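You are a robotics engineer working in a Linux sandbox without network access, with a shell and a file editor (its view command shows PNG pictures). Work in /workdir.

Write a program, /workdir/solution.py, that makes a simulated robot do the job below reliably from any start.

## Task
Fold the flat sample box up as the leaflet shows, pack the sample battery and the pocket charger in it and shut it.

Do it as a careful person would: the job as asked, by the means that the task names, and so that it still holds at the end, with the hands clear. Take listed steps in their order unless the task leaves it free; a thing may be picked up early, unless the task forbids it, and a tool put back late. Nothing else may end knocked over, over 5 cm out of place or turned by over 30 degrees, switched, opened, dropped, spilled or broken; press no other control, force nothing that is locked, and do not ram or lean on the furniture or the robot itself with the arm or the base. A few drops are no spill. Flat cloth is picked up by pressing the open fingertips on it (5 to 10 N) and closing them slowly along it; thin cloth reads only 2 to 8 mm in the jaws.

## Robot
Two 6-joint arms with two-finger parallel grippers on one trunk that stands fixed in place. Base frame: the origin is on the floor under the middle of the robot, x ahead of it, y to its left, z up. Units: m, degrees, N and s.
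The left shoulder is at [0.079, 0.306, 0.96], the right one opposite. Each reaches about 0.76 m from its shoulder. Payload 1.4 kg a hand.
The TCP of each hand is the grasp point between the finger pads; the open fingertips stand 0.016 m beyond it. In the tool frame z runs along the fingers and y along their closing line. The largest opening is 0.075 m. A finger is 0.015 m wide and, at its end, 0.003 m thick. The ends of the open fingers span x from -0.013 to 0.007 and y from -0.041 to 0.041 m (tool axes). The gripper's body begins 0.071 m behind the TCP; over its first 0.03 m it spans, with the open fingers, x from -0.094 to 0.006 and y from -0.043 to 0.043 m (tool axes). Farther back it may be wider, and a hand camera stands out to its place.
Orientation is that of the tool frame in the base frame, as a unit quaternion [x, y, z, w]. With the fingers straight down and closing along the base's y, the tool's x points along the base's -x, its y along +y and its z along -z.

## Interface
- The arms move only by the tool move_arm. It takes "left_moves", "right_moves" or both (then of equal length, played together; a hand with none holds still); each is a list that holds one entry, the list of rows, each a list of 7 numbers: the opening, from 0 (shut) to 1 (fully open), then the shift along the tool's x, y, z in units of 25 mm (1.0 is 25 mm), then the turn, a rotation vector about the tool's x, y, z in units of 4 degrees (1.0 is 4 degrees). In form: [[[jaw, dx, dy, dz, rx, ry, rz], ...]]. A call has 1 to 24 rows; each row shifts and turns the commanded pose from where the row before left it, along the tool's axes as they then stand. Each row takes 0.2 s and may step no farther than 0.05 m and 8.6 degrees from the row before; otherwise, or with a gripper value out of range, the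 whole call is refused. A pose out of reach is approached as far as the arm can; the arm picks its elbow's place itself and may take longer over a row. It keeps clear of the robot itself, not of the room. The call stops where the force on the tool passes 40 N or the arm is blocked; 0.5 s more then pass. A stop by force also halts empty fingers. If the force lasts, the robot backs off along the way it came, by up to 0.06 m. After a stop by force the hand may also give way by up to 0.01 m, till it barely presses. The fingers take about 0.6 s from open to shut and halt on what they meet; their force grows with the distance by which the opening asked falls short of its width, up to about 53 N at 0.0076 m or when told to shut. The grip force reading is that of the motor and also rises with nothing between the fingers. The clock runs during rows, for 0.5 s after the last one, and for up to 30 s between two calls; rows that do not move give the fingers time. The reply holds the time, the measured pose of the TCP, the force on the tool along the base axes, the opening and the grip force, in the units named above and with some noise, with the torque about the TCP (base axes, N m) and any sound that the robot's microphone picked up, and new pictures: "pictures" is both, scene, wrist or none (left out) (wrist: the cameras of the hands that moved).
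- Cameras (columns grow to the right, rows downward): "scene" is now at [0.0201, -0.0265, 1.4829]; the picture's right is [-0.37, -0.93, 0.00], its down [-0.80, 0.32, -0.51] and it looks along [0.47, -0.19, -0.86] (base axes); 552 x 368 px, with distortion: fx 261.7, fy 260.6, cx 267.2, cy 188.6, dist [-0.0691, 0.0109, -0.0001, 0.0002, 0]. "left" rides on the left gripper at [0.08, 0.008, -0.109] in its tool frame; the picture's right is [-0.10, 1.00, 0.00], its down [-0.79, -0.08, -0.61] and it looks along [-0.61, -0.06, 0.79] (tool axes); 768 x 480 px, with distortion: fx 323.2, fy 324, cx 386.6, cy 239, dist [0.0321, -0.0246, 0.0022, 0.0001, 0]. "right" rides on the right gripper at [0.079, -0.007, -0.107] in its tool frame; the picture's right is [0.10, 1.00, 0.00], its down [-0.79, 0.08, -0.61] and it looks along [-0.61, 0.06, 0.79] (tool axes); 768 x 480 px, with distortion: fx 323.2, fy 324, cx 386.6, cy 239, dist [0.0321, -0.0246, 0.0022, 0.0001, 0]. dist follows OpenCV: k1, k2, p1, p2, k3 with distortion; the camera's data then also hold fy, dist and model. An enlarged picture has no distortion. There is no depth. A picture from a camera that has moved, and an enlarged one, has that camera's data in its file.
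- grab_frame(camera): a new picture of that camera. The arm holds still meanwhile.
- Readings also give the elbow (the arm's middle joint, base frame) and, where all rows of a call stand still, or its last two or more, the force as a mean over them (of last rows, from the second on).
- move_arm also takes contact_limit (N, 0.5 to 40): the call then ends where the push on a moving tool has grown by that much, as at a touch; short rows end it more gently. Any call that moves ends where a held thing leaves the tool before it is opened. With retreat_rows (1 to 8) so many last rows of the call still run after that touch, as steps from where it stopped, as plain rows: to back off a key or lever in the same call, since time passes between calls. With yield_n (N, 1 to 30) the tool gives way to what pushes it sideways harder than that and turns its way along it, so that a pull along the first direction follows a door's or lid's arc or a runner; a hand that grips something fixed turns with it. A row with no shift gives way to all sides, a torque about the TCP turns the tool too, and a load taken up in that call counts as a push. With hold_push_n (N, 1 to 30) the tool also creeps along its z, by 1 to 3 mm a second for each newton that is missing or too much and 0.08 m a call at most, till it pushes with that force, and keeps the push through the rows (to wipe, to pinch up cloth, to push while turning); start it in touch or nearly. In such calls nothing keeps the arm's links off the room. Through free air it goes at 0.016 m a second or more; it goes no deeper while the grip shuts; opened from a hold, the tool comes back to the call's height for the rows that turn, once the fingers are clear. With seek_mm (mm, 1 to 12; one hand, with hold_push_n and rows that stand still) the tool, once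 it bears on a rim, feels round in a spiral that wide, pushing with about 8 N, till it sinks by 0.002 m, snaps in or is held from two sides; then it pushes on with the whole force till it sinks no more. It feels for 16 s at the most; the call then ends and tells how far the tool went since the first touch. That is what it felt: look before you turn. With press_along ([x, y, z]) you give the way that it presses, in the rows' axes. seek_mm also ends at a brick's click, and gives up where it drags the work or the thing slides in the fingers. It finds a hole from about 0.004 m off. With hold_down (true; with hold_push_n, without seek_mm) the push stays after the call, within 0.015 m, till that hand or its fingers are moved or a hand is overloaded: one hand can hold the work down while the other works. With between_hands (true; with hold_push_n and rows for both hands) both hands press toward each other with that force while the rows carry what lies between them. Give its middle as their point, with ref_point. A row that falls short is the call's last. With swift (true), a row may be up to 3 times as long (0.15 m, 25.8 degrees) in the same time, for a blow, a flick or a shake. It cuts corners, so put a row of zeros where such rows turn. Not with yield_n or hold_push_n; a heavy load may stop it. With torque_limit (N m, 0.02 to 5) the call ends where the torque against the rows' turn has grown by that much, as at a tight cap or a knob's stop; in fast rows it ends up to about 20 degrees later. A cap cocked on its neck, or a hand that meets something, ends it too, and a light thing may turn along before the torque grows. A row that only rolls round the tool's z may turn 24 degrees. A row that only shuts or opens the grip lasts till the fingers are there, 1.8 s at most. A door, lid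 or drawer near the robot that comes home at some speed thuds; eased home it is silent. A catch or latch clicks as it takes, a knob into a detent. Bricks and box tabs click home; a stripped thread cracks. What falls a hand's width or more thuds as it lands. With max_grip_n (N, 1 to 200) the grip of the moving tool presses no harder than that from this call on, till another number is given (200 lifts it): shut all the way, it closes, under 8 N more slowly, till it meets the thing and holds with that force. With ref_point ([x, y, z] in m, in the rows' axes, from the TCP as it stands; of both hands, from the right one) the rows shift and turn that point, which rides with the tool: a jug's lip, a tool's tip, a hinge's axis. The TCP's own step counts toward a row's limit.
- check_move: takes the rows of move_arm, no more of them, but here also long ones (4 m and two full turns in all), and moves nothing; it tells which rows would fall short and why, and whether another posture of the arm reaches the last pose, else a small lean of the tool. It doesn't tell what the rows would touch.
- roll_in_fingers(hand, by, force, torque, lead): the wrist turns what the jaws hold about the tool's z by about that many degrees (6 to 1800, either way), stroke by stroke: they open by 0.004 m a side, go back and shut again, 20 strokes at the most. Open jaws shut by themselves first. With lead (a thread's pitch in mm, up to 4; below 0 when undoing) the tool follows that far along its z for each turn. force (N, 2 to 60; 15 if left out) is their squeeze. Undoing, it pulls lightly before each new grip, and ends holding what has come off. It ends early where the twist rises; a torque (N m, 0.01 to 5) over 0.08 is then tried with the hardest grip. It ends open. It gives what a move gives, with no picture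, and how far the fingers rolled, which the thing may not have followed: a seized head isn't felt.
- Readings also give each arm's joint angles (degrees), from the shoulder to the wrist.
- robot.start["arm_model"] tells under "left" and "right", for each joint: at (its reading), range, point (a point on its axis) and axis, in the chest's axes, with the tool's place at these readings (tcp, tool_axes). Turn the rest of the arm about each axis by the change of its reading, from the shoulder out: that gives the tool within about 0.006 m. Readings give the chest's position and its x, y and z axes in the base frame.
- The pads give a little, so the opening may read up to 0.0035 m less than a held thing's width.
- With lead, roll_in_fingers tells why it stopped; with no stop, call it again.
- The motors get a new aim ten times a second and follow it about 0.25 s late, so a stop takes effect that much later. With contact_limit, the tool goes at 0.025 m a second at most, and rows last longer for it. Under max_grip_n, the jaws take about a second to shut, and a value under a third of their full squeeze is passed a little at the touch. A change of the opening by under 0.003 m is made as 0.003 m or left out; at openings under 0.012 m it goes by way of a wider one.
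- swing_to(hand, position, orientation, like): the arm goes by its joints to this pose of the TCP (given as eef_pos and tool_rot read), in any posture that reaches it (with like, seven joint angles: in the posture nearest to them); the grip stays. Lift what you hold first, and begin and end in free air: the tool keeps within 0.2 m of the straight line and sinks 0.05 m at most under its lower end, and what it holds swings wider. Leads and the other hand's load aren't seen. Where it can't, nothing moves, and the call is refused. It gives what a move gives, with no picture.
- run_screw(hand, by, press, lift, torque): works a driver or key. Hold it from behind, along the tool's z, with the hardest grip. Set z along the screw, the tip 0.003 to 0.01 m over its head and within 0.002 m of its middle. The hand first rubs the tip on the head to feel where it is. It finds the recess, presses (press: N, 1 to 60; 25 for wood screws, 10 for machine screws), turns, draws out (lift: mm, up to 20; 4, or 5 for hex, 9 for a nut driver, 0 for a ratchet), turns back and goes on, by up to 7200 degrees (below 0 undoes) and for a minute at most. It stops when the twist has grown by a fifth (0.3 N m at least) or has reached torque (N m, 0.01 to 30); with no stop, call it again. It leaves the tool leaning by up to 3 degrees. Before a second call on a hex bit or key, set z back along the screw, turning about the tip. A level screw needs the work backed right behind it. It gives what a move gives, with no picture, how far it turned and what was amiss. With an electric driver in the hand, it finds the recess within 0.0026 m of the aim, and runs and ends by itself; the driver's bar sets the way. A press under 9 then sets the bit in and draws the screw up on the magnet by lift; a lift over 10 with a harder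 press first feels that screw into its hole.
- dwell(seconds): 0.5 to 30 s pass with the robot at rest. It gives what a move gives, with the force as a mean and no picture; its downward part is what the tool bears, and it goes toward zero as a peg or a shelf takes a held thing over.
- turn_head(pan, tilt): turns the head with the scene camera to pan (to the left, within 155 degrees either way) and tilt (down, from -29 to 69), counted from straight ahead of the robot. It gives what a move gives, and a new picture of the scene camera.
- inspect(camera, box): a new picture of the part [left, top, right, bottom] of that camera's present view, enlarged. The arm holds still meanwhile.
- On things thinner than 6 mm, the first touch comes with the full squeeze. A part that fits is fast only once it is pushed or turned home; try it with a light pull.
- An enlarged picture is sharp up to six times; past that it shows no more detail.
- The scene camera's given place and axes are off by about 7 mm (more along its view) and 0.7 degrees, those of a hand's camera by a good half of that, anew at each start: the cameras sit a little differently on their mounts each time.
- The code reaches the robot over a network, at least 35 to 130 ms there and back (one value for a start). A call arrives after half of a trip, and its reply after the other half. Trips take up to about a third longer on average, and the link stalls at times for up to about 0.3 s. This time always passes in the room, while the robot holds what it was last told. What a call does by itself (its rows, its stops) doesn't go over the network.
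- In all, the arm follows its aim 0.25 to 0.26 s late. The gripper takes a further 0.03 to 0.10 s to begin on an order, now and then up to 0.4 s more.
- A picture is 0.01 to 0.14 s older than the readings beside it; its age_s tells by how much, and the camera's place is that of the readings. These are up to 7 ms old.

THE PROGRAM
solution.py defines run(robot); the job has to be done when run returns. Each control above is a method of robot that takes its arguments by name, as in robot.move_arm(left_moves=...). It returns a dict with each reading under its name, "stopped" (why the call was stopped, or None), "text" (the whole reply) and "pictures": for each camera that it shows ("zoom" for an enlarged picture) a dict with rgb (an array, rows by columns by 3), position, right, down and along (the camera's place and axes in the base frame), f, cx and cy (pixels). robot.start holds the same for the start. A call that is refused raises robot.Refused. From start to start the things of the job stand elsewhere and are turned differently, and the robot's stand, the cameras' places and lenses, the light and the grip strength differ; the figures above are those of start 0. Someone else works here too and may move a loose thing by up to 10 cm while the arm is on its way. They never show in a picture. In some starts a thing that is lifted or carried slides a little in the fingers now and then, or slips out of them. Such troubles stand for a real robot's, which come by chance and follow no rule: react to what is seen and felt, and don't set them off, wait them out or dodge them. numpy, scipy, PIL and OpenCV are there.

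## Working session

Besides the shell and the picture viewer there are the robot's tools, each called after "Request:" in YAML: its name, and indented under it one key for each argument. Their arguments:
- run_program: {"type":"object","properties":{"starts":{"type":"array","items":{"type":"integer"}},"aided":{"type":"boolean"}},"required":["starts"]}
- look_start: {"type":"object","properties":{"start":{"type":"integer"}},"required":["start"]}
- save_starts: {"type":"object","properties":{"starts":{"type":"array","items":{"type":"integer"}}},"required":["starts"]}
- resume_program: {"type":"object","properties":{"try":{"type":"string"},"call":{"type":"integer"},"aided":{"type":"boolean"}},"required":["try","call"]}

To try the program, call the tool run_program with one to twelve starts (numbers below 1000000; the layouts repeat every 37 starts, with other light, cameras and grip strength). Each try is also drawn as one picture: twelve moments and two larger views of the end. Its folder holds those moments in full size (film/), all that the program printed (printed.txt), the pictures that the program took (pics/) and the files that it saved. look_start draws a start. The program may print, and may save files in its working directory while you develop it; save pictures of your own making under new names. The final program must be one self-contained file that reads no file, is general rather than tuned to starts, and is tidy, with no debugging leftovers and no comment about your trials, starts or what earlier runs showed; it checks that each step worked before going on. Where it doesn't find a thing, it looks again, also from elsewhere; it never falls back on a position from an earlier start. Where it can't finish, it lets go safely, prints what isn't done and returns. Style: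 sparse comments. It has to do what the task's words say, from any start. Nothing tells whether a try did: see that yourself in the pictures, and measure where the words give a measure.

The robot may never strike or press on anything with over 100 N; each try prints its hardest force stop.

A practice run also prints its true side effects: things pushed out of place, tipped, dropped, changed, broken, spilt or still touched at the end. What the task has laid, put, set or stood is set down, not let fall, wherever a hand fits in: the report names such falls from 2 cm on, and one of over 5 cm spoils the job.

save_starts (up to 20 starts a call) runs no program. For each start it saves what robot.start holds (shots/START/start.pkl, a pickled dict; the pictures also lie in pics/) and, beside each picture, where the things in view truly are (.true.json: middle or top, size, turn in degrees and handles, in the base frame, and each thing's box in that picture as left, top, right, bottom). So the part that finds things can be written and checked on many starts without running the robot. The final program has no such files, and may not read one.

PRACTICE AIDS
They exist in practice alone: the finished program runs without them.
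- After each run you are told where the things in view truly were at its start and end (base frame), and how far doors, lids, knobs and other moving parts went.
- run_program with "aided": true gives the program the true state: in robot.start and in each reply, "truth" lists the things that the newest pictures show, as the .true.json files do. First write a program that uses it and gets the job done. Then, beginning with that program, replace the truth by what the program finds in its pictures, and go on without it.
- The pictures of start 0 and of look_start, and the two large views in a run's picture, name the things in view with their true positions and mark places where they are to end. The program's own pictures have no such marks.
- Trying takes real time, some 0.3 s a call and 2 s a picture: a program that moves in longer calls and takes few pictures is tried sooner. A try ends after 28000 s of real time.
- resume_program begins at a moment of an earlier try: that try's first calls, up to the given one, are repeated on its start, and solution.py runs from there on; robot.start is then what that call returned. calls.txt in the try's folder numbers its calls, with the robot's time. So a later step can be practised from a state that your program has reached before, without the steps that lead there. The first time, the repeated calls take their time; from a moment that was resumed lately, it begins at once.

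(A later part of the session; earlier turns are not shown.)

```bash
cd /workdir; cat dev/box.py dev/aid.py
```

```text
HINGE={'front':('base',(0,-.0665),-Y),'top':('front',(0,-.1247),-Y),'inner':('top',(0,-.1316),-Y),
       'back':('base',(0,.0665),Y),'lid':('back',(0,.1244),Y),'flap':('lid',(0,.2475),Y)}
SHAPE={'base':[(.0865,-.0665),(.0865,.0665)],'front':[(.088,-.1247),(.088,-.0665)],'top':[(.0865,-.1316),(.0865,-.1247)],
       'inner':[(.0812,-.1892),(.0837,-.1316)],'back':[(.0863,.0665),(.0863,.1244)],'lid':[(.0824,.1244),(.0824,.2475)],
       'flap':[(.0768,.2475),(.0654,.2978)]}
SHAPE={k:np.array(v+[(-x,y) for x,y in v[::-1]]) for k,v in SHAPE.items()}
for k,sx in (('+',1),('-',-1)):
    HINGE.update({'side'+k:('base',(.0865*sx,0),X*sx),'fear'+k:('side'+k,(.116*sx,-.0633),-Y),'bear'+k:('side'+k,(.116*sx,.0633),Y),'wing'+k:('lid',(.082*sx,.186),X*sx)})
    ear=np.array([(.090,.0633),(.1428,.0633),(.1428,.104),(.133,.124),(.090,.124)])
    for n,p in (('side',[(.0865,-.0633),(.1445,-.0633),(.1445,.0633),(.0865,.0633)]),('bear',ear),('fear',(ear*[1,-1])[::-1]),
                ('wing',[(.0824,.132),(.0915,.1335),(.103,.142),(.1155,.158),(.131,.185),(.131,.222),(.0824,.241)])):
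        SHAPE[n+k]=(np.array(p)*[sx,1])[::sx]
class Box:
    def __init__(s,O,B,**ang): s.O=np.array(O,float); s.B=B; s.ang={k:0. for k in HINGE}; s.ang.update(ang)
    def bent(s,ang): return Box(s.O,s.B,**{**s.ang,**ang})
    def frame(s,n):
        if n=='base': return s.B,s.O+s.B[:,2]*0.0015
        parent,p,d=HINGE[n]; R,t=s.frame(parent); p=vec(*p,0); S=R@rot(cross(d,Z),s.ang[n])
        return S,t+R@p-S@p
    def at(s,n,x,y,z=0):
        R,t=s.frame(n); return t+R@vec(x,y,z)
    def clearance(s,Bl,names=None):
        out={}
        for n in names or SHAPE:
            R,t=s.frame(n); p=(Bl[:,:3]-t)@R; a=SHAPE[n]; e=np.roll(a,-1,0)-a; d=p[:,None,:2]-a
            u=np.clip((d*e).sum(2)/(e*e).sum(1),0,1); r=np.linalg.norm(d-u[...,None]*e,axis=2).min(1)
            r[(e[:,0]*d[...,1]-e[:,1]*d[...,0]>0).all(1)]=0
            out[n]=(np.hypot(r,np.maximum(np.abs(p[:,2])-0.0015,0))-Bl[:,3]).min()
        return out
    def cloud(s):
        return np.concatenate([GRID[n]@R.T+t for n in SHAPE for R,t in [s.frame(n)]])
def grid(poly,step=0.016):
    lo,hi=poly.min(0),poly.max(0); n=((hi-lo)/step).astype(int)+2
    pts=[(x,y,0) for x in np.linspace(lo[0],hi[0],n[0]) for y in np.linspace(lo[1],hi[1],n[1]) if cv2.pointPolygonTest(poly.astype(np.float32),(x,y),True)>-0.003]
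    return np.array(pts)
GRID={n:grid(p) for n,p in SHAPE.items()}
HALF=[(0,-.1892),(.032,-.1892),(.034,-.1924),(.062,-.1924),(.064,-.1892),(.0812,-.1892),(.0837,-.1316),(.088,-.1265),(.090,-.124),(.133,-.124),(.1428,-.104),(.1428,-.0643),(.1445,-.0643),(.1445,.0643),(.1428,.0643),(.1428,.104),(.133,.124),(.090,.124),(.0863,.1256),(.0824,.132),(.0915,.1335),(.103,.142),(.1155,.158),(.131,.185),(.131,.222),(.0824,.241),(.0824,.2487),(.0768,.2487),(.0654,.2978),(0,.2978)]
OUT=np.array(HALF+[(-x,y) for x,y in HALF[-2:0:-1]])
def samples(poly,step=0.004,trim=0.003):
    P=[];N=[]
    for a,b in zip(poly,np.roll(poly,-1,0)):
        L=np.linalg.norm(b-a)
        if L<0.009: continue
        t=(b-a)/L
        for u in np.linspace(trim,L-trim,max(2,int(L/step))): P.append(a+t*u);N.append([t[1],-t[0]])
    return np.array(P),np.array(N)
P2,N2=samples(OUT)
P3=np.c_[P2,0*P2[:,0]+0.003];N3=np.c_[N2,0*N2[:,0]]
def moved(pic,x):
    R=Rot.from_rotvec(x[3:]).as_matrix(); q=dict(pic)
    q['position']=np.array(pic['position'])+x[:3]
    for k in ('right','down','along'): q[k]=R@pic[k]
    return q
def fitcam(pic,O,B,draw=None):
    im=pic['rgb'].astype(np.float32); c=cv2.GaussianBlur(im[...,0]-im[...,2],(0,0),0.7); g=im.mean(2)
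    W=O+P3@B.T; Nw=N3@B.T; H,Wd=c.shape
    for reach in (45,30,20,12,8,5,4,3,3):
        d=W-pic['position']; z=d@pic['along']
        uv=project(pic,W); n=project(pic,W+0.001*Nw)-uv; t=project(pic,W+0.001*np.cross(Z,Nw))-uv
        t/=np.linalg.norm(t,axis=1)[:,None]; m=np.c_[t[:,1],-t[:,0]]; m*=np.sign((m*n).sum(1))[:,None]
        ok=(z>0.03)&(np.hypot(d@pic['right'],d@pic['down'])<1.5*z)&(uv[:,0]>4)&(uv[:,0]<Wd-5)&(uv[:,1]>4)&(uv[:,1]<H-5)
        s=np.arange(-reach-2,reach+2.01,0.5); Q=uv[ok,None]+m[ok,None]*s[:,None]
        pr=map_coordinates(c,[Q[...,1],Q[...,0]],order=1,mode='nearest'); gr=map_coordinates(g,[Q[...,1],Q[...,0]],order=1,mode='nearest')
        e=pr[:,:-4]-pr[:,4:]; k=np.clip(np.argmax(e*(1-0.3*np.abs(s[2:-2])/reach),1),1,e.shape[1]-2); i=np.arange(len(k))
        a,b,cc=e[i,k-1],e[i,k],e[i,k+1]; off=s[2:-2][k]+0.25*np.clip((a-cc)/np.minimum(a-2*b+cc,-1e-6),-2,2)
        far=map_coordinates(g,(uv[ok]+m[ok]*(off+7)[:,None]).T[::-1],order=1,mode='nearest')
        good=(b>18)&(far>90)
        facing=(Nw[ok]*d[ok]).sum(1)<0
        J=np.stack([((project(moved(pic,np.eye(6)[j]*1e-4),W[ok])-uv[ok])*m[ok]).sum(1)/1e-4 for j in range(6)],1)
        x=np.zeros(6)
        for _ in range(6):
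            r=off-J@x; w=good*np.where(facing,0.3,1)/(1+(r/(reach/4))**2)**2
            A=J.T@(J*w[:,None])+np.diag([1,1,1,.04,.04,.04])*(reach*40)**2
            x=np.linalg.solve(A,J.T@(w*off))
        pic=moved(pic,x)
    inl=good&(np.abs(r)<1.5)
    if draw:
        o=pic['rgb'][...,::-1].copy()
        for p,k in zip(project(pic,W[ok]),inl): cv2.circle(o,(int(round(p[0])),int(round(p[1]))),1,(0,200,0) if k else (0,0,255),-1)
        cv2.imwrite(draw,o)
    A=J.T@(J*w[:,None])
    return pic,inl.sum(),good.sum(),np.std(r[inl]),A

def arr(pic): return {k:(np.array(v) if isinstance(v,(list,tuple)) else v) for k,v in pic.items()}
def axes(pic): return np.c_[pic['right'],pic['down'],pic['along']]
def ray(pic,uv):
    K=np.array([[pic['f'],0,pic['cx']],[0,pic.get('fy',pic['f']),pic['cy']],[0,0,1.]])
    n=cv2.undistortPoints(np.asarray(uv,float).reshape(-1,1,2),K,np.array(pic.get('dist',[0.]*5),float)).reshape(-1,2)
    return np.c_[n,np.ones(len(n))]@axes(pic).T
def apexes(pic,a,S,w):
    out=[]
    g=pic['rgb'].astype(np.float32).max(2)
    for sy in (-1,1):
        u,v=project(pic,a+S@[0.003,sy*(w/2+0.0015),0.016]).round().astype(int)
        win=cv2.resize(cv2.GaussianBlur(g[v-40:v+50,u-40:u+40],(0,0),0.6),None,fx=4,fy=4,interpolation=cv2.INTER_CUBIC)
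        lo,hi=np.percentile(win[-40:],12),np.percentile(win[:120],40)
        if hi<lo+50: return None
        n,lab,st,_=cv2.connectedComponentsWithStats((win<(lo+hi)/2).astype(np.uint8))
        k=np.bincount(lab[-1],minlength=n)[1:].argmax()+1; y,x=np.nonzero(lab==k); top=y<y.min()+14
        if y.min()<10 or not 100<top.sum()<450: return None
        out.append([(x[top].mean()+0.5)/4-0.5+u-40,(y[top].mean()+0.5)/4-0.5+v-40])
    return np.array(out)
def tipseen(r,h):
    pic=arr(r['pictures'][h]); a=np.array(r[h+'_eef_pos']);S=Rot.from_quat(r[h+'_tool_rot']).as_matrix(); w=r[h+'_grip_width']
    uv=apexes(pic,a,S,w)
    if uv is None: return None
    d=ray(pic,uv)@S; c=np.array([0.08,0.008 if h=='left' else -0.008,-0.109])
    t=np.linalg.lstsq(np.c_[-d[0],d[1]],[0,w+0.003,0],rcond=None)[0]
    t=t.mean()*0+1/np.linalg.norm(d,axis=1)*np.linalg.norm([0.003-c[0],0,0.016-c[2]])/np.linalg.norm((d/np.linalg.norm(d,axis=1)[:,None])[:,[0,2]],axis=1)
    P=d*t[:,None]; s=(w+0.003)/(P[1,1]-P[0,1])
    return c+s*P.mean(0),(P[1]-P[0])*s

def boxpose(r):
    for t in r['truth']:
        if t['name']=='flat sample box':
            O=np.array(t['centre']);O[2]=0.74; return O,rot(Z,t['yaw'])
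def tell(r,tag=''):
    out=[]
    for t in r.get('truth',[]):
        n=t['name'].replace('flat sample box','').strip()
        if n=='': out.insert(0,f"box {t['centre']} yaw {t['yaw']} tilt {t.get('tilt')}")
        elif 'now' in t and abs(t['now'])>0.4: out.append(f"{n}={t['now']}")
    print('  T',tag,'; '.join(out))
def measure(g,h,O,B):
    a=g.arm[h]; pic=arr(g.last['pictures'][h]); p,R=a.real(); D=R@a.R.T
    guess=dict(pic); guess['position']=p-R@(TIP+a.eye)+D@(pic['position']-a.p)
    for k in ('right','down','along'): guess[k]=D@pic[k]
    q,n,good,sd,A=fitcam(guess,O,B); E=axes(q)@axes(guess).T
    tip=q['position']+E@(p-guess['position']); M=np.eye(6); M[:3,3:]=-np.cross(tip-q['position'],np.eye(3)).T
    return tip,E@R,M@np.linalg.inv(A+1e-3*np.eye(6))@M.T*0.16,n,good
def park(g,h): return P([0.33,0.31*g.arm[h].side,0.97],tool(-70*g.arm[h].side,10),0)
def calibrate(g,O,B):
    for h in HANDS:
        a=g.arm[h]; sg=a.side; shots=[]
        for d,az,tilt in (((-0.05,0.14,0.07),-30,0),((-0.08,0.04,0.06),-75,30),((0.06,0.03,0.07),-60,15)):
            g.go(**{h:g.swing(h,P(vec(O[0]+d[0],O[1]+0.04+sg*d[1],TABLE+d[2]),tool(sg*az,tilt),1))},pictures='wrist',step=0.045)
            t=tipseen(g.last,h)
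            if t is not None: shots.append(t[0]-vec(.0059,-.0004,.0144)); a.eye=np.median(shots,0)
            tip,R,C,n,good=measure(g,h,O,B); e=a.learn(tip,R,C)
            print('cal',h,n,good,(e[:3]*1e3).round(1),np.degrees(e[3:]).round(1),(a.eye*1e3).round(1))
        g.go(**{h:g.swing(h,park(g,h))},step=0.045)
def begin(robot):
    g=Rig(robot); g.go(left=park(g,'left'),right=park(g,'right'),max_grip_n=15)
    O,B=boxpose(robot.turn_head(pan=0,tilt=60)); calibrate(g,O,B)
    for h in HANDS: print('CAL',repr(h),':',(g.arm[h].err.round(5).tolist(),g.arm[h].eye.round(5).tolist()))
    return g,O,B
def state(g,h,O,B,tag='',at=(0,0,0)):
    a=g.arm[h]; p,R=a.real(); print(tag,h[0],'tip mm',((p+R@np.array(at)-O)@B*1e3).round(1),'F',(a.felt(at)@B).round(1),'w',a.width)
def snap(g,tag='',zoom=None):
    if zoom is None: r=g.robot.grab_frame(camera='scene')
    else: r=g.robot.inspect(camera='scene',box=zoom)
    tell(r,tag); return r
def check(g,L,Rr,tag=''):
    out=[];Bs=[]
    for h,w in zip(HANDS,(L,Rr)):
        a=g.arm[h]; q,e=a.solve(w.tip,w.R); b=balls(a,q,(w.jaw or 0)*0.075); Bs.append(b)
        out.append(f"{h[0]} e{e*1e3:.0f} q{np.degrees(q).round().astype(int)} trunk {trunk_gap(b)*1e3:.0f} tab {table_gap(b)*1e3:.0f}")
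    print(tag,*out,'gap %.0f'%(gap(*Bs)*1e3))
class Fake:
    def __init__(s,k=17):
        import pickle; s.start=pickle.load(open(f'/workdir/shots/{k}/start.pkl','rb'))
CAL={11:{'left' : ([0.01869, 0.0062, -0.00123, 0.00591, 0.0675, 0.041, 0.0027, 0.00044, 0.00134], [0.00257, 0.00194, 0.00338]),'right' : ([-0.00386, 0.02506, -0.0131, 0.0785, 0.00256, 0.04954, 0.01434, -0.00312, 0.00259], [-0.00108, -0.00271, 0.00658])}}
LOG=[]
def logged(g):
    import pickle; take=g.take
    def t(r):
        take(r); LOG.append((r['t'],{h:{k:getattr(a,k) for k in ('cmd','aim','jaw','err','eye','cov')} for h,a in g.arm.items()},getattr(g,'box',None) and vars(g.box)))
        pickle.dump(LOG,open('rig.pkl','wb')); return r
    g.take=t; return g
def resume(robot,run):
    import pickle,glob
    g=logged(Rig(robot)); t,st,b=[x for x in pickle.load(open(glob.glob(f'/workdir/runs/{run:03d}_*/rig.pkl')[0],'rb')) if x[0]<=robot.start['t']+0.3][-1]
    for h in HANDS: vars(g.arm[h]).update(st[h])
    return g,see(g,b and Box(b['O'],b['B'],**b['ang']),'resumed')
def drag(g,h,p,R,d,press=8):
    a=g.arm[h]; F=vec(0,0,-press)
    g.go(**{h:[P(p+Z*0.015,R,0),P(p,R),P(p,R,force=F),P(p,R,force=F)]},step=0.02)
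    p=a.real()[0]; u=unit(d); f=0.45*press
    g.go(**{h:[P(p,R,force=F+u*f),P(p+d,R,force=F+u*f),P(p+d,R,force=F+u*f)]},step=0.008)
    print('dragged',a.real()[0]-p,a.felt())
    p=a.real()[0]; g.go(**{h:[P(p,R,force=F),P(p,R),P(p+Z*0.03,R)]})
def quick(robot,k):
    g=logged(Rig(robot))
    for h in HANDS: g.arm[h].err,g.arm[h].eye=map(np.array,CAL[k][h])
    g.travel(left=park(g,'left'),right=park(g,'right'))
    return (g,*boxpose(robot.turn_head(pan=0,tilt=60)))
CAL[5]={'left' : ([0.01616, 0.00193, 0.00139, 0.05837, 0.05271, -0.05082, 0.01667, -0.00101, -0.00146], [-0.00067, 0.00159, 0.0007]),'right' : ([0.00549, 0.00595, 0.0016, 0.0173, -0.00784, 0.0251, 0.00736, -0.00255, 0.00187], [0.00093, 0.00045, 0.00018])}
def brief(g,h,O,B,tag='',at=(0,0,0)):
    a=g.arm[h]; p,R=a.real(); r=g.robot.grab_frame(camera='scene')
    s=' '.join(f"{t['name'][16:]}={t['now']}" for t in r['truth'] if abs(t.get('now',0))>1.5)
    b=[f"{t['centre']} {t['yaw']} {t['tilt']}" for t in r['truth'] if t['name']=='flat sample box']
    print(tag,((p+R@np.array(at)-O)@B*1e3).round(1),'F',(a.felt(at)@B).round(1),*b,s); return r
NAMES={'front wall':'front','wall top':'top','inner wall':'inner','back wall':'back','lid':'lid','lid flap':'flap'}
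for k,n in (('-','left'),('+','right')): NAMES.update({n+' side':'side'+k,n+' front ear':'fear'+k,n+' back ear':'bear'+k,n+' lid wing':'wing'+k})
QUIET=set()
def see(g,box=None,tag=None,cams=('scene',)):
    truth=sum((g.robot.grab_frame(camera=c)['truth'] for c in cams),[]); box=box.bent({}) if box else Box(vec(0,0,0),np.eye(3)); tilt='?'; seen=set()
    for t in truth:
        n=t['name'][16:]
        if t['name']=='flat sample box': box.O=vec(*t['centre'][:2],TABLE); box.B=rot(Z,t['yaw']); tilt=t['tilt']
        elif n in NAMES: box.ang[NAMES[n]]=t['now']; seen.add(NAMES[n])
    if tag is not None: print(tag,'|',box.O[:2].round(3),round(np.degrees(logm(box.B)[2])),tilt,' '.join(f'{k}{v:.0f}' for k,v in box.ang.items() if abs(v)>1.5 and k in seen and k not in QUIET))
    g.things=box.cloud(); g.box=box
    return box
def where(g,h,box,at):
    a=g.arm[h]; p,R=a.real(); return f"{((p+R@at-box.O)@box.B*1e3).round().astype(int)} F{(a.felt(at)@box.B).round(1)}"
```

```bash
cd /workdir; cat dev/steps.py
```

```text
def fold_side(g,box,sx,goal=119):
    O,B=box.O,box.B; u=B[:,0]*sx; h0=O+B@vec(0.0865*sx,-0.025,0.0015); a=g.arm['right']
    spot,T=((-0.058,-0.004),tool(0,28,90)) if sx>0 else ((0.002,0.032),tool(-115,27,-82))
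    def hold(f,press=15,up=0): return P(O+B@vec(*spot,0.003+up),B@T,0,u*f-Z*press)
    def pad(point,corner,rock,yaw,F,ramp=6,jaw=1):
        R=rot(cross(u,Z),-ramp)@B@rot(Z,yaw*sx)@tool(90,rock)
        return P(point,R,jaw,F,vec(0.0075*corner,0.0375*jaw*np.sign(u@R[:,1]),0))
    def rim(th,r=0.058):
        s,c=sc(th); return h0+(u*c+Z*s)*r-(Z*c-u*s)*0.0015
    def push(th,M):
        s,c=sc(th); p=(rim(th)-min(9,5+th/12)*1e-3*(Z+0.15*u) if th<80 else rim(th,0.049))-0.013*B[:,1]
        F=-7*u+Z*np.clip((M/0.058-7*s)/c,-2,3.5) if th<50 else -u*M/0.058/s if th<80 else (Z*c-u*s)*M/0.049
        return pad(p,1,min(35,22+th/4),-6,F,min(12,4+th/5),1 if th<70 else 0.4)
    out=rim(0)+u*0.008
    g.travel(left=hold(0,0,0.03),right=pad(out+Z*0.03,-1,10,9,0*u))
    w=pad(out,-1,-2,9,-3*Z)
    g.go(left=[hold(0,0,0.01),hold(0,0),hold(0),hold(0)],right=[pad(out+Z*0.012,-1,2,9,0*u),pad(out,-1,-2,9,0*u),w,w],step=0.025)
    w=pad(rim(0),-1,-2,9,-7*u-Z)
    g.go(left=[hold(2),hold(4)],right=[pad(rim(0),-1,-2,9,-3*u-2*Z),w,w],step=0.02); see(g,box,where(g,'right',box,w.at))
    F=3*Z-7*u; w=push(25,0.3)
    g.go(right=[pad(rim(5),-1,0,9,F),pad(rim(10),-1,25,9,F),pad(rim(12),-1,25,-9,F),w],step=0.01,turn=5)
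    for th in (42,58,74,88,100,110,goal,goal):
        see(g,box,where(g,'right',box,w.at))
        p,R=a.real(); M=cross(p+R@w.at-h0,a.felt(w.at))@cross(u,Z); print('   M',round(M,2),'->',th)
        w=push(th,np.clip(M,0.15,0.45)); g.go(right=w,step=0.01,turn=5)
    see(g,box,where(g,'right',box,w.at))
    free=lambda th,up=0:pad(rim(th,0.049)-0.013*B[:,1]+Z*up,1,35,-6,0*u,12,0.4)
    g.go(left=[hold(2),hold(0),hold(0)],right=[free(goal-15),free(82)],step=0.015); box=see(g,box,'released')
    g.go(left=[hold(0,0),hold(0,0,0.09)],right=[free(82,0.06)])
    g.travel(right=park(g,'right'),left=park(g,'left'))
    return see(g,box,'done')
def fold_ear(g,box,end,sx,goal=158):
    k='+' if sx>0 else '-'; name=('fear' if end<0 else 'bear')+k; h,o=HANDS[::end]
    spot,T=((-0.016,0.049),(74,42,-21)) if sx>0 else ((0.012,0.05),(92,41,58))
    def hold(press=10,up=0):
        if end>0: return side_grip(box,-sx,0.5 if up else 0,0.8*press,up*1.3)
        return P(box.at('base',spot[0],spot[1],0.0015+up),box.B@tool(-T[0],T[1],-T[2]),0,-Z*press)
    def grip(ph,jaw=0.005,up=0,side=87 if end<0 else 90,turn=None):
        b=box.bent({name:ph,'side'+k:side}); F=box.bent({name:ph if turn is None else turn,'side'+k:86 if end<0 else 90}).frame(name)[0]
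        z=-F[:,0]*sx; x=F[:,1]*end*sx
        return P(b.at(name,0.1235*sx,end*0.108)-z*up,np.c_[x,cross(z,x),z]@rot(Y,0 if end<0 else 4 if sx>0 else -14),jaw)
    now=box.ang['side'+k]; turn=12 if end<0 or sx>0 else 25
    g.travel(**{o:hold(0,0.03),h:grip(0,0.5,0.035,now,turn)})
    g.go(**{o:[hold(0,0.01),hold(0,1e-4),hold(0),hold(0),hold(0),hold(4),hold()],h:grip(0,0.5,0,now,turn)},step=0.02)
    g.go(**{h:[grip(turn,0.25,0,(now+87)/2)]*2+[grip(turn)]*3}); 
    for ph in ((25,40),(55,70,85,100),(115,130),(145,goal)):
        g.go(**{h:[grip(p) for p in ph]},step=0.015)
    g.robot.dwell(seconds=10); see(g,box,'held')
    g.go(**{h:[grip(goal,0.1)]+[grip(p,j) for p,j in ((135,0.1),(120,0.2),(105,0.2),(92,0.3))]+[grip(90,0.4,side=now)]*2+[grip(90,0.4,0.04,side=now)]},step=0.02)
    g.go(**{o:[hold(0),hold(0,1e-4),hold(0,1e-4),hold(0,0.03)]})
    if end>0: g.travel(left=park(g,'left'))
    return see(g,box,'done')
def lift_front(g,box):
    O,B=box.O,box.B; u=-B[:,1]; a=g.arm['right']
    def hold(f,press=12,up=0): return P(box.at('base',0,0.025,0.0015+up),B@tool(-90,46,-65),0,u*f-Z*press)
    def pad(point,corner,rock,yaw,F,ramp=6,jaw=1):
        R=rot(cross(u,Z),-ramp)@B@rot(Z,yaw)@tool(0,rock)
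        return P(point,R,jaw,F,vec(0.0075*corner,0.0375*jaw*np.sign(u@R[:,1]),0))
    def rim(th,r=0.1892):
        e=min(11,th/2); return box.bent(dict(front=th,top=e,inner=e)).at('inner',0.015,-r,-0.0015)
    def push(th):
        s,c=sc(th+15); return pad(rim(th)-min(14,5+th/5)*1e-3*(Z+0.15*u)-0.013*B[:,0],1,30,-6,(-2.5*u+Z*c),min(12,4+th/5),1 if th<45 else 0.5)
    out=rim(0)+u*0.008
    g.travel(left=hold(0,0,0.03),right=pad(out+Z*0.03,-1,10,9,0*u))
    w=pad(out,-1,-2,9,-3*Z)
    g.go(left=[hold(0,0,0.01),hold(0,0),hold(0,4),hold(0)],right=[pad(out+Z*0.012,-1,2,9,0*u),pad(out,-1,-2,9,0*u),w,w],step=0.02)
    w=pad(rim(0),-1,-2,9,-4.5*u-Z)
    g.go(left=[hold(2),hold(3)],right=[pad(rim(0),-1,-2,9,-3*u-2*Z),w,w],step=0.02); see(g,box,where(g,'right',box,w.at))
    F=1.5*Z-4.5*u; w=push(15)
    g.go(right=[pad(rim(2),-1,0,9,F),pad(rim(4),-1,25,9,F),pad(rim(5),-1,25,-9,F),w],step=0.01,turn=5)
    for th in ((25,35),(50,65),(78,84)):
        see(g,box,where(g,'right',box,w.at)); w=push(th[-1]); g.go(right=[push(t) for t in th],step=0.015,turn=5)
    see(g,box,where(g,'right',box,w.at)); g.robot.dwell(seconds=5)
    free=lambda th,up=0:pad(rim(th)-0.012*Z+Z*up,1,30,-6,0*u,12,0.5)
    g.go(left=[hold(1)],right=[free(75),free(60),free(45),free(35)],step=0.015); see(g,box,'released')
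    g.go(right=[free(35,0.06)])
    return see(g,box,'done')
def roll_front(g,box):
    O,B=box.O,box.B; u=-B[:,1]; a=g.arm['right']; cams=('scene','left','right')
    def hold(f=0,press=0,jaw=0,up=0,side=91):
        b=box.bent({'side+':side}); return P(b.at('side+',0.0865+0.034,0.03)+Z*up,B@tool(-90,36),jaw,u*f-Z*press)
    def pose(f,t,i,F=0,az=-70,tilt=22,jaw=1,r=0.042,off=0,pull=0,lean=0):
        b=box.bent(dict(front=f,top=t,inner=i)); S=b.frame('inner')[0]; R=B@tool(az,lean)@rot(X,-tilt)
        return P(b.at('inner',-0.043,-0.1316-r,-0.003-off),R,jaw,S[:,2]*F+u*pull,vec(0.005*az/-70,0.0375*jaw,0))
    def step(way,tag='',**k):
        g.go(right=way,step=0.012,turn=5,**k); see(g,box,tag+where(g,'right',box,way[-1].at),cams)
        if a.felt(way[-1].at)[2]<-16: raise Stop
    w=pose(45,0,0,off=0.01); w.tip=w.tip+u*0.025
    now=box.ang['side+']
    g.travel(left=hold(0,0,0.5,0.04,now),right=w)
    g.go(left=[hold(0,0,0.5,0,now),hold(0,0,0.2,0,86),hold(0,0,0.2),hold(),hold(),hold(),hold(0,4),hold(1,8)],step=0.02)
    step([pose(45,0,0),pose(65,5,5,1),pose(88,10,10,2)])
    step([pose(88,25,15,2.5),pose(88,40,15,3),pose(88,52,18,3.5)])
    step([pose(88,52,18,3.5,tilt=22+10*k,jaw=1-0.33*k) for k in (0.33,0.66,1,1)],'side ')
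    step([pose(90,70,20,4,tilt=30,jaw=0.67)])
    step([pose(90,82,22,4.5,tilt=25,jaw=0.64)])
    step([pose(90,82,22,4.5,tilt=20,jaw=0.9),pose(90,82,22,4.5,tilt=-6),pose(90,82,22,4.5,-35,-8,lean=8),pose(90,82,22,4.5,0,0,lean=15)],'swung ')
    step([pose(90,88,40,4,0,0,lean=15)])
    step([pose(90,90,60,4,0,0,0.9,lean=15)])
    step([pose(90,90,75,4,0,0,0.6,lean=15)])
    w=P(box.at('base',-0.043,-0.063,0.018),B@tool(0,15),0)
    g.go(right=[w]*5,step=0.012,max_grip_n=30); print([l for l in g.last['text'].split('\n') if 'lick' in l or 'sound' in l]); see(g,box,where(g,'right',box,w.at)+f' {a.width}',cams)
    w.jaw=0.6; g.go(right=[w]*3); see(g,box,'open',cams)
    w.tip=w.tip+Z*0.08; g.go(right=w); g.go(left=[hold(),hold(0,0,0.4),hold(0,0,0.4),hold(0,0,0.4,0.05)])
    return see(g,box,'done')
def side_grip(box,sx,jaw=0,press=0,up=0,force=(0,0,0),y=-0.021,tilt=43):
    return P(box.at('base',0.0865*sx,y-0.5*up,0.040+up),box.B@tool(90,tilt),jaw,force-Z*press)
def lift_back(g,box):
    O,B=box.O,box.B; u=B[:,1]; a=g.arm['left']
    def hold(f,press=10,jaw=0,up=0): return side_grip(box,-1,jaw,press,up,u*f)
    def pad(point,corner,rock,yaw,F,ramp=6,jaw=1):
        R=rot(cross(u,Z),-ramp)@B@rot(Z,-yaw)@tool(0,rock)
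        return P(point,R,jaw,F,vec(0.0075*corner,0.0375*jaw*np.sign(u@R[:,1]),0))
    def rim(th,r=0.2978):
        e=min(11,th/2); return box.bent(dict(back=th,lid=e,flap=e/2)).at('flap',0.015,r,-0.0015)
    def push(th):
        s,c=sc(th+15); return pad(rim(th)-min(14,5+th/5)*1e-3*(Z+0.15*u)-0.013*B[:,0],1,30,-6,(-2*u+Z*c),min(12,4+th/5),1 if th<45 else 0.5)
    out=rim(0)+u*0.008
    g.travel(right=hold(0,0,0.5,0.04),left=pad(out+Z*0.03,-1,10,9,0*u))
    w=pad(out,-1,-2,9,-3*Z)
    g.go(right=[hold(0,0,0.5),hold(0,0),hold(0,0),hold(0,0),hold(0,4),hold(0)],left=[pad(out+Z*0.012,-1,2,9,0*u),pad(out,-1,-2,9,0*u),w,w],step=0.02)
    w=pad(rim(0),-1,-2,9,-4.5*u-Z)
    g.go(right=[hold(2),hold(3)],left=[pad(rim(0),-1,-2,9,-3*u-2*Z),w,w],step=0.02); see(g,box,where(g,'left',box,w.at))
    F=1.5*Z-4.5*u; w=push(12)
    g.go(left=[pad(rim(1.6),-1,0,9,F),pad(rim(3.3),-1,25,9,F),pad(rim(4),-1,25,-9,F),w],step=0.01,turn=5)
    g.go(left=[push(20),push(28)],step=0.015,turn=5); g.robot.dwell(seconds=3); see(g,box,where(g,'left',box,w.at))
    free=lambda th,up=0:pad(rim(th)-0.012*Z+Z*up+u*0.01,1,30,-6,0*u,12,1)
    g.go(right=[hold(1)],left=[free(20),free(8),free(8,0.05)],step=0.015); box=see(g,box,'edge up')
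    def grip(back,lid,jaw=0.005,out=0,pull=0): return flap_grip(box.bent(dict(back=back,lid=lid,flap=0)),jaw,out,pull)
    b,l=box.ang['back'],box.ang['lid']
    g.travel(left=grip(b,l+4,0.8,0.04)); g.go(left=[grip(b,l+4,0.8)]+[grip(b,l+4)]*4)
    for way in (((20,14),(35,10),(50,8)),((65,6),(80,5),(91,4))):
        g.go(left=[grip(*k,pull=1.5) for k in way],step=0.02); see(g,box,where(g,'left',box,0*u))
    g.robot.dwell(seconds=10); see(g,box,'held')
    g.go(left=[grip(k,5) for k in (78,66,56)]+[grip(54,5,0.5)]*2+[grip(54,5,0.5,0.04)],step=0.02)
    return see(g,box,'done')
def flap_grip(b,jaw,out=0,pull=0,rock=20):
    F=b.frame('flap')[0]; z=-F[:,1]; x=-F[:,0]; R=np.c_[x,cross(z,x),z]@rot(Y,-rock)
    return P(b.at('flap',0,0.272+out),R,jaw,F[:,1]*pull)
def fold_wing(g,box,sx,goal=152):
    k='wing'+('+' if sx>0 else '-'); b0,l0=box.ang['back'],box.ang['lid']; turn=10 if sx>0 else 20
    def grip(ph,jaw=0.005,out=0,turn=None):
        b=box.bent({k:ph}); F=b.bent({k:ph if turn is None else turn}).frame(k)[0]
        z=-F[:,1]; d=F[:,0]*sx; x=-d; R=rot(cross(d,z),5)@np.c_[x,cross(z,x),z]
        return P(b.at(k,0.118*sx,0.208+out),R,jaw)
    g.travel(left=grip(0,0.6,0.045,turn)); g.go(left=[grip(0,0.6,0,turn)]+[grip(turn,0.3)]*2+[grip(turn)]*3,step=0.02)
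    for ph in ((40,55,70,85),(100,115,130),(142,goal)):
        g.go(left=[grip(p) for p in ph],step=0.015); see(g,box,where(g,'left',box,0*Z))
    g.robot.dwell(seconds=10); see(g,box,'held')
    g.go(left=[grip(goal,0.1)]+[grip(p,j) for p,j in ((135,0.1),(120,0.2),(105,0.2),(92,0.3))]+[grip(90,0.4)]*2+[grip(90,0.4,0.045)],step=0.02)
    return see(g,box,'done')
def fold_flap(g,box,goal=106):
    b0,l0,f0=(box.ang[k] for k in ('back','lid','flap'))
    def grip(ph,jaw=0.005,out=0): return flap_grip(box.bent(dict(back=min(b0,134-l0-ph),flap=ph)),jaw,out,0,30)
    g.travel(left=grip(f0,0.6,0.04)); g.go(left=[grip(f0,0.6)]+[grip(f0)]*4,step=0.02)
    g.go(left=[grip(p) for p in np.linspace(f0,goal,8)[1:]],step=0.015); g.robot.dwell(seconds=10); see(g,box,'held')
    g.go(left=[grip(90),grip(75),grip(62),grip(62,0.5),grip(62,0.5),grip(62,0.5,0.04)],step=0.02)
    return see(g,box,'done')
def shift_tray(g,box,O,yaw):
    now=np.degrees(logm(box.B)[2]); b=lambda u:Box(box.O+(O-box.O)*u,rot(Z,now+(yaw-now)*u),**box.ang)
    g.go(right=[side_grip(box,-1,0,1)]+[side_grip(b(u),-1,0,1) for u in (0.33,0.66,1,1)]+[side_grip(b(1),-1,0,f) for f in (4,8)],step=0.012,turn=4)
    return see(g,b(1),'shifted')
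def pack(g,box,h,c,yaw,width,spot):
    a=g.arm[h]; mid=-30*a.side; az=(yaw-mid+90)%180-90+mid; R=tool(az); c=vec(*c[:2],TABLE+0.004); S=box.B@tool(-90*a.side); d=box.at('base',*spot,0.0055)
    g.travel(**{h:P(c+Z*0.05,R,1)}); g.go(**{h:[P(c+Z*0.015,R),P(c,R),P(c,R)]},step=0.02)
    g.go(**{h:[P(c,R,0)]*7},max_grip_n=20); print('width',a.width)
    g.go(**{h:P(c+Z*0.03,R)},step=0.02); g.travel(**{h:P(d+Z*0.085,S)})
    jaw=(width+0.008)/0.075
    g.go(**{h:[P(d+Z*0.01,S),P(d,S),P(d,S,force=-2*Z),P(d,S,force=-2*Z)]},step=0.015); print(where(g,h,box,0*Z))
    g.go(**{h:[P(d,S,jaw)]*3+[P(d+Z*0.085,S)]},step=0.025,max_grip_n=200)
    g.travel(**{h:park(g,h)})
def shut(g,box):
    B=box.B; b0,l0,f0=(box.ang[k] for k in ('back','lid','flap')); L,Rr=g.arm['left'],g.arm['right']; up=vec(0,-0.039,0)
    def press(back,lid,r,t=None,N=0,stop=0,off=0):
        b=box.bent(dict(back=back,lid=lid)); Q=b.at('lid',0,0.1244+r,-0.003-off); n=b.frame('lid')[0][:,2]
        if t is None: t=np.degrees(np.arccos((0.0705-(Q-box.O)@B[:,1])/0.078))
        return P(Q,B@rot(X,-t)@tool(0,20),1,n*N-B[:,1]*stop,up)
    S=B@rot(X,62)@tool(0,15)
    def stop(F=0,off=0): return P(box.at('base',0,-0.070-off,0.043),S,0,B[:,1]*F)
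    def tuck(lid,ph,N=0,off=0,a=0.038):
        b=box.bent(dict(back=90,lid=lid,flap=ph)); F=b.frame('flap')[0]
        return P(b.at('flap',0,0.2475+a,-0.003-off),B@rot(X,np.interp(ph,(65,105),(30,48)))@tool(0,15),0,F[:,2]*N)
    def do(tag,**k):
        g.go(**k,step=0.012,turn=5); see(g,box,f"{tag} {where(g,'left',box,up)} {where(g,'right',box,0*Z)} {g.last.get('heard','')}")
    w=press(b0,l0,0.108,70); w.tip=w.tip+B[:,1]*0.04
    g.travel(left=w,right=stop(0,0.025))
    do('touch',left=[press(b0,l0,0.108,70)],right=stop())
    do('up',left=[press(60,8,0.105,70,1),press(80,14,0.10,70,1.5),press(90,18,0.085,70,2)],right=[stop(0.5),stop(1),stop(1.5)])
    do('over',left=[press(90,26,0.065,70,3),press(90,38,0.056,66,3.5)],right=stop(2.5))
    do('in',left=[press(90,45,0.054,62,3.5),press(90,51,0.052,None,3.5)],right=stop(1.5))
    w=stop(0,0.05); v=tuck(52,f0,0,0.018); v2=P(v.tip-B[:,1]*0.04,v.R,0)
    do('round',right=[stop(),w,v2,v]); 
    for lid,ph,N,a,k in ((53,f0+8,0.8,0.039,0.3),(55,80,2.2,0.039,1),(57,92,3.5,0.038,2),(57,104,4.5,0.037,3.2),(58,114,5,0.036,3.8)):
        do(f't{ph:.0f}',right=[tuck(lid,ph,N,0,a)],left=[press(90,52,0.052,None,2,k)])
    do('down',right=[tuck(k,111,5,0,0.034) for k in (63,67,70)],left=[press(90,k,0.052,None,2,3.8) for k in (61,66,70)])
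    w=tuck(70,100,0,0,0.032); w.tip=w.tip-B[:,1]*0.03+Z*0.015
    do('free',right=[tuck(70,100,0,0,0.032),w],left=[press(90,70,0.052,None,4,0.5)])
    T=B@rot(X,35)@tool(0,15); top=lambda lid,F=0,up=0:P(box.bent(dict(back=90,lid=lid)).at('lid',0,0.228,-0.002-up),T,0,-F*Z)
    w=top(70,0,0.025); w.tip=w.tip-B[:,1]*0.03
    do('above',right=[w,top(70,0,0.015)])
    w=press(90,70,0.052); w.tip=w.tip+Z*0.03+B[:,1]*0.04
    do('on',right=[top(70),top(74,3)]); do('loff',left=[press(90,70,0.052),w])
    do('home',right=[top(82,5),top(90,6),top(90,12),top(90,12)])
    do('off',right=[top(90),top(90,0,0.04)])
```

```bash
cd /workdir; for f in e16 e18 e19 e20 e21; do echo "## $f"; cat dev/$f.py; done; cat mk
```

```text
## e16
def run(robot):
    g,box=resume(robot,31); box.ang['side+']=65; O,B=box.O,box.B
    try:
      for sx in (1,-1):
        u=B[:,0]*sx; h0=O+B@vec(0.0865*sx,-0.03,0.0015); a=g.arm['right']
        spot,T=((-0.058,-0.004),tool(0,28,90)) if sx>0 else ((0.002,0.032),tool(-115,27,-82))
        def hold(f,press=12,up=0): return P(O+B@vec(*spot,0.003+up),B@T,0,u*f-Z*press)
        def w(th,F=0,up=0):
            s,c=sc(th); t=Z*c-u*s; R=rot(cross(u,Z),-np.interp(th,(90,130),(15,5)))@B@tool(90,35)
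            return P(h0+(u*c+Z*s)*0.04-t*0.0015+Z*up,R,0,t*F-(u*c+Z*s)*F*0.2*(th>100),vec(0.0075,-0.003*np.sign(u@R[:,1]),0))
        g.travel(left=hold(0,0,0.03),right=w(45,0,0.04)); g.go(left=[hold(0,0,0.01),hold(0,0),hold(0,4),hold(2)],right=w(45),step=0.02)
        g.go(right=[w(th,3) for th in (70,90,105)],step=0.015)
        for th,F in ((120,4),(130,5),(140,6),(148,6),(152,6)):
            g.go(right=w(th,F),step=0.01); box=see(g,box,f'{th} '+where(g,'right',box,w(th).at))
        robot.dwell(seconds=12); see(g,box,'held')
        g.go(right=[w(t) for t in range(140,65,-15)]+[w(70)],step=0.015); g.go(right=w(70,0,0.05),left=[hold(0,0),hold(0,0,0.03)])
        box=see(g,box,'side'); g.travel(right=park(g,'right'),left=park(g,'left'))
      box=see(g,box,'sides'); robot.inspect(camera='scene',box=[220,160,355,250])
    except Stop: see(g,box,'stopped')
## e18
def run(robot):
    g,box=resume(robot,37); a=g.arm['right']; B=box.B; cams=('scene','left','right')
    def do(tag,way,**k):
        g.go(right=way,step=0.012,turn=4,**k); print([l for l in g.last['text'].split('\n') if 'lick' in l or 'sound' in l],g.last['right_finger_force'],a.width); see(g,box,tag+where(g,'right',box,np.zeros(3)),cams)
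    def w(z,jaw=0,rock=0,F=(0,0,0)): return P(box.at('base',-0.043,-0.063,z),rot(B[:,0],rock)@B@tool(0,15),jaw,F)
    try:
        do('full',[w(0.018)]*5,max_grip_n=200)
        for r in (10,-10,0): do(f'rock{r}',[w(0.018,0,r)]*3)
        do('open',[w(0.018,0.35)]*3); do('low',[w(0.008,0.4)]*3+[w(0.008)]*5)
        do('open',[w(0.008,0.5)]*3)
        robot.inspect(camera='left',box=[200,0,600,250])
    except Stop: see(g,box,'stopped')
## e19
def run(robot):
    g,box=resume(robot,38); a=g.arm['right']; B=box.B; cams=('scene','left','right'); base=set(robot.start)
    def do(tag,way,**k):
        g.go(right=way,step=0.012,turn=4,**k); print({k:v for k,v in g.last.items() if not k.startswith(('left_','right_','chest','head')) and k not in ('text','truth','pictures')}); see(g,box,tag+where(g,'right',box,np.zeros(3)),cams)
    def w(z,jaw=0,F=0,x=-0.02): return P(box.at('base',x,-0.063,z),B@tool(0,15),jaw,-Z*F)
    def hold(b,press=0,jaw=0,up=0): return P(b.at('side+',0.0865+0.034,0.03)+Z*up,b.B@tool(-90,36),jaw,-Z*press)
    try:
        g.go(right=[w(0.08,0.5,0,-0.043),w(0.08),w(0.08),w(0.068)]); 
        do('p5',[w(0.061),w(0.06,0,5),w(0.06,0,5)]); do('p12',[w(0.06,0,12)]*3); do('p20',[w(0.06,0,20)]*3)
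        print(g.last['text'])
        do('up',[w(0.06),w(0.09)]); g.travel(right=park(g,'right'))
        b=Box(vec(0.378,-0.05,TABLE),np.eye(3),**box.bent({'side+':90}).ang)
        g.go(left=[hold(box.bent({'side+':90})),hold(b),hold(b),hold(b,0,0.4),hold(b,0,0.4),hold(b,0,0.4,0.05)],step=0.01); g.travel(left=park(g,'left'))
        box=see(g,box,'free'); robot.inspect(camera='scene',box=[220,160,355,250])
        box=fold_ear(g,box,1,1,152); box=fold_ear(g,box,1,-1,152); robot.inspect(camera='scene',box=[220,160,355,250])
        box=lift_back(g,box)
    except Stop: see(g,box,'stopped')
## e20
def run(robot):
    g,box=resume(robot,39)
    try:
        box=lift_back(g,box); box=shift_tray(g,box,vec(0.395,-0.04,0.74),22)
        box=fold_wing(g,box,1)
        box=shift_tray(g,box,vec(0.395,-0.04,0.74),8); box=fold_wing(g,box,-1); box=fold_flap(g,box)
        g.go(right=[side_grip(box,-1)]+[side_grip(box,-1,0.5)]*2+[side_grip(box,-1,0.5,0,0.04)])
        g.travel(left=park(g,'left'),right=park(g,'right')); see(g,box,'end'); robot.inspect(camera='scene',box=[190,130,355,240])
    except Stop: see(g,box,'stopped')
## e21
QUIET|=set('front top inner side+ side- bear+ bear- fear+ fear-'.split())
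def run(robot):
    g,box=resume(robot,41)
    try:
        g.travel(right=side_grip(box,-1,0.5,0,0.04)); g.go(right=[side_grip(box,-1,0.5)]+[side_grip(box,-1)]*3+[side_grip(box,-1,0,f) for f in (4,8)],step=0.02)
        box=fold_flap(g,box); g.go(right=[side_grip(box,-1)]+[side_grip(box,-1,0.5)]*2+[side_grip(box,-1,0.5,0,0.04)]); box=see(g,box,'x')
        shut(g,box)
        g.travel(left=park(g,'left'),right=park(g,'right')); robot.dwell(seconds=10); see(g,box,'end'); robot.inspect(camera='scene',box=[220,160,340,240])
    except Stop: see(g,box,'stopped')
cd /workdir; cat dev/core.py dev/box.py dev/aid.py dev/steps.py dev/$1.py > solution.py
```

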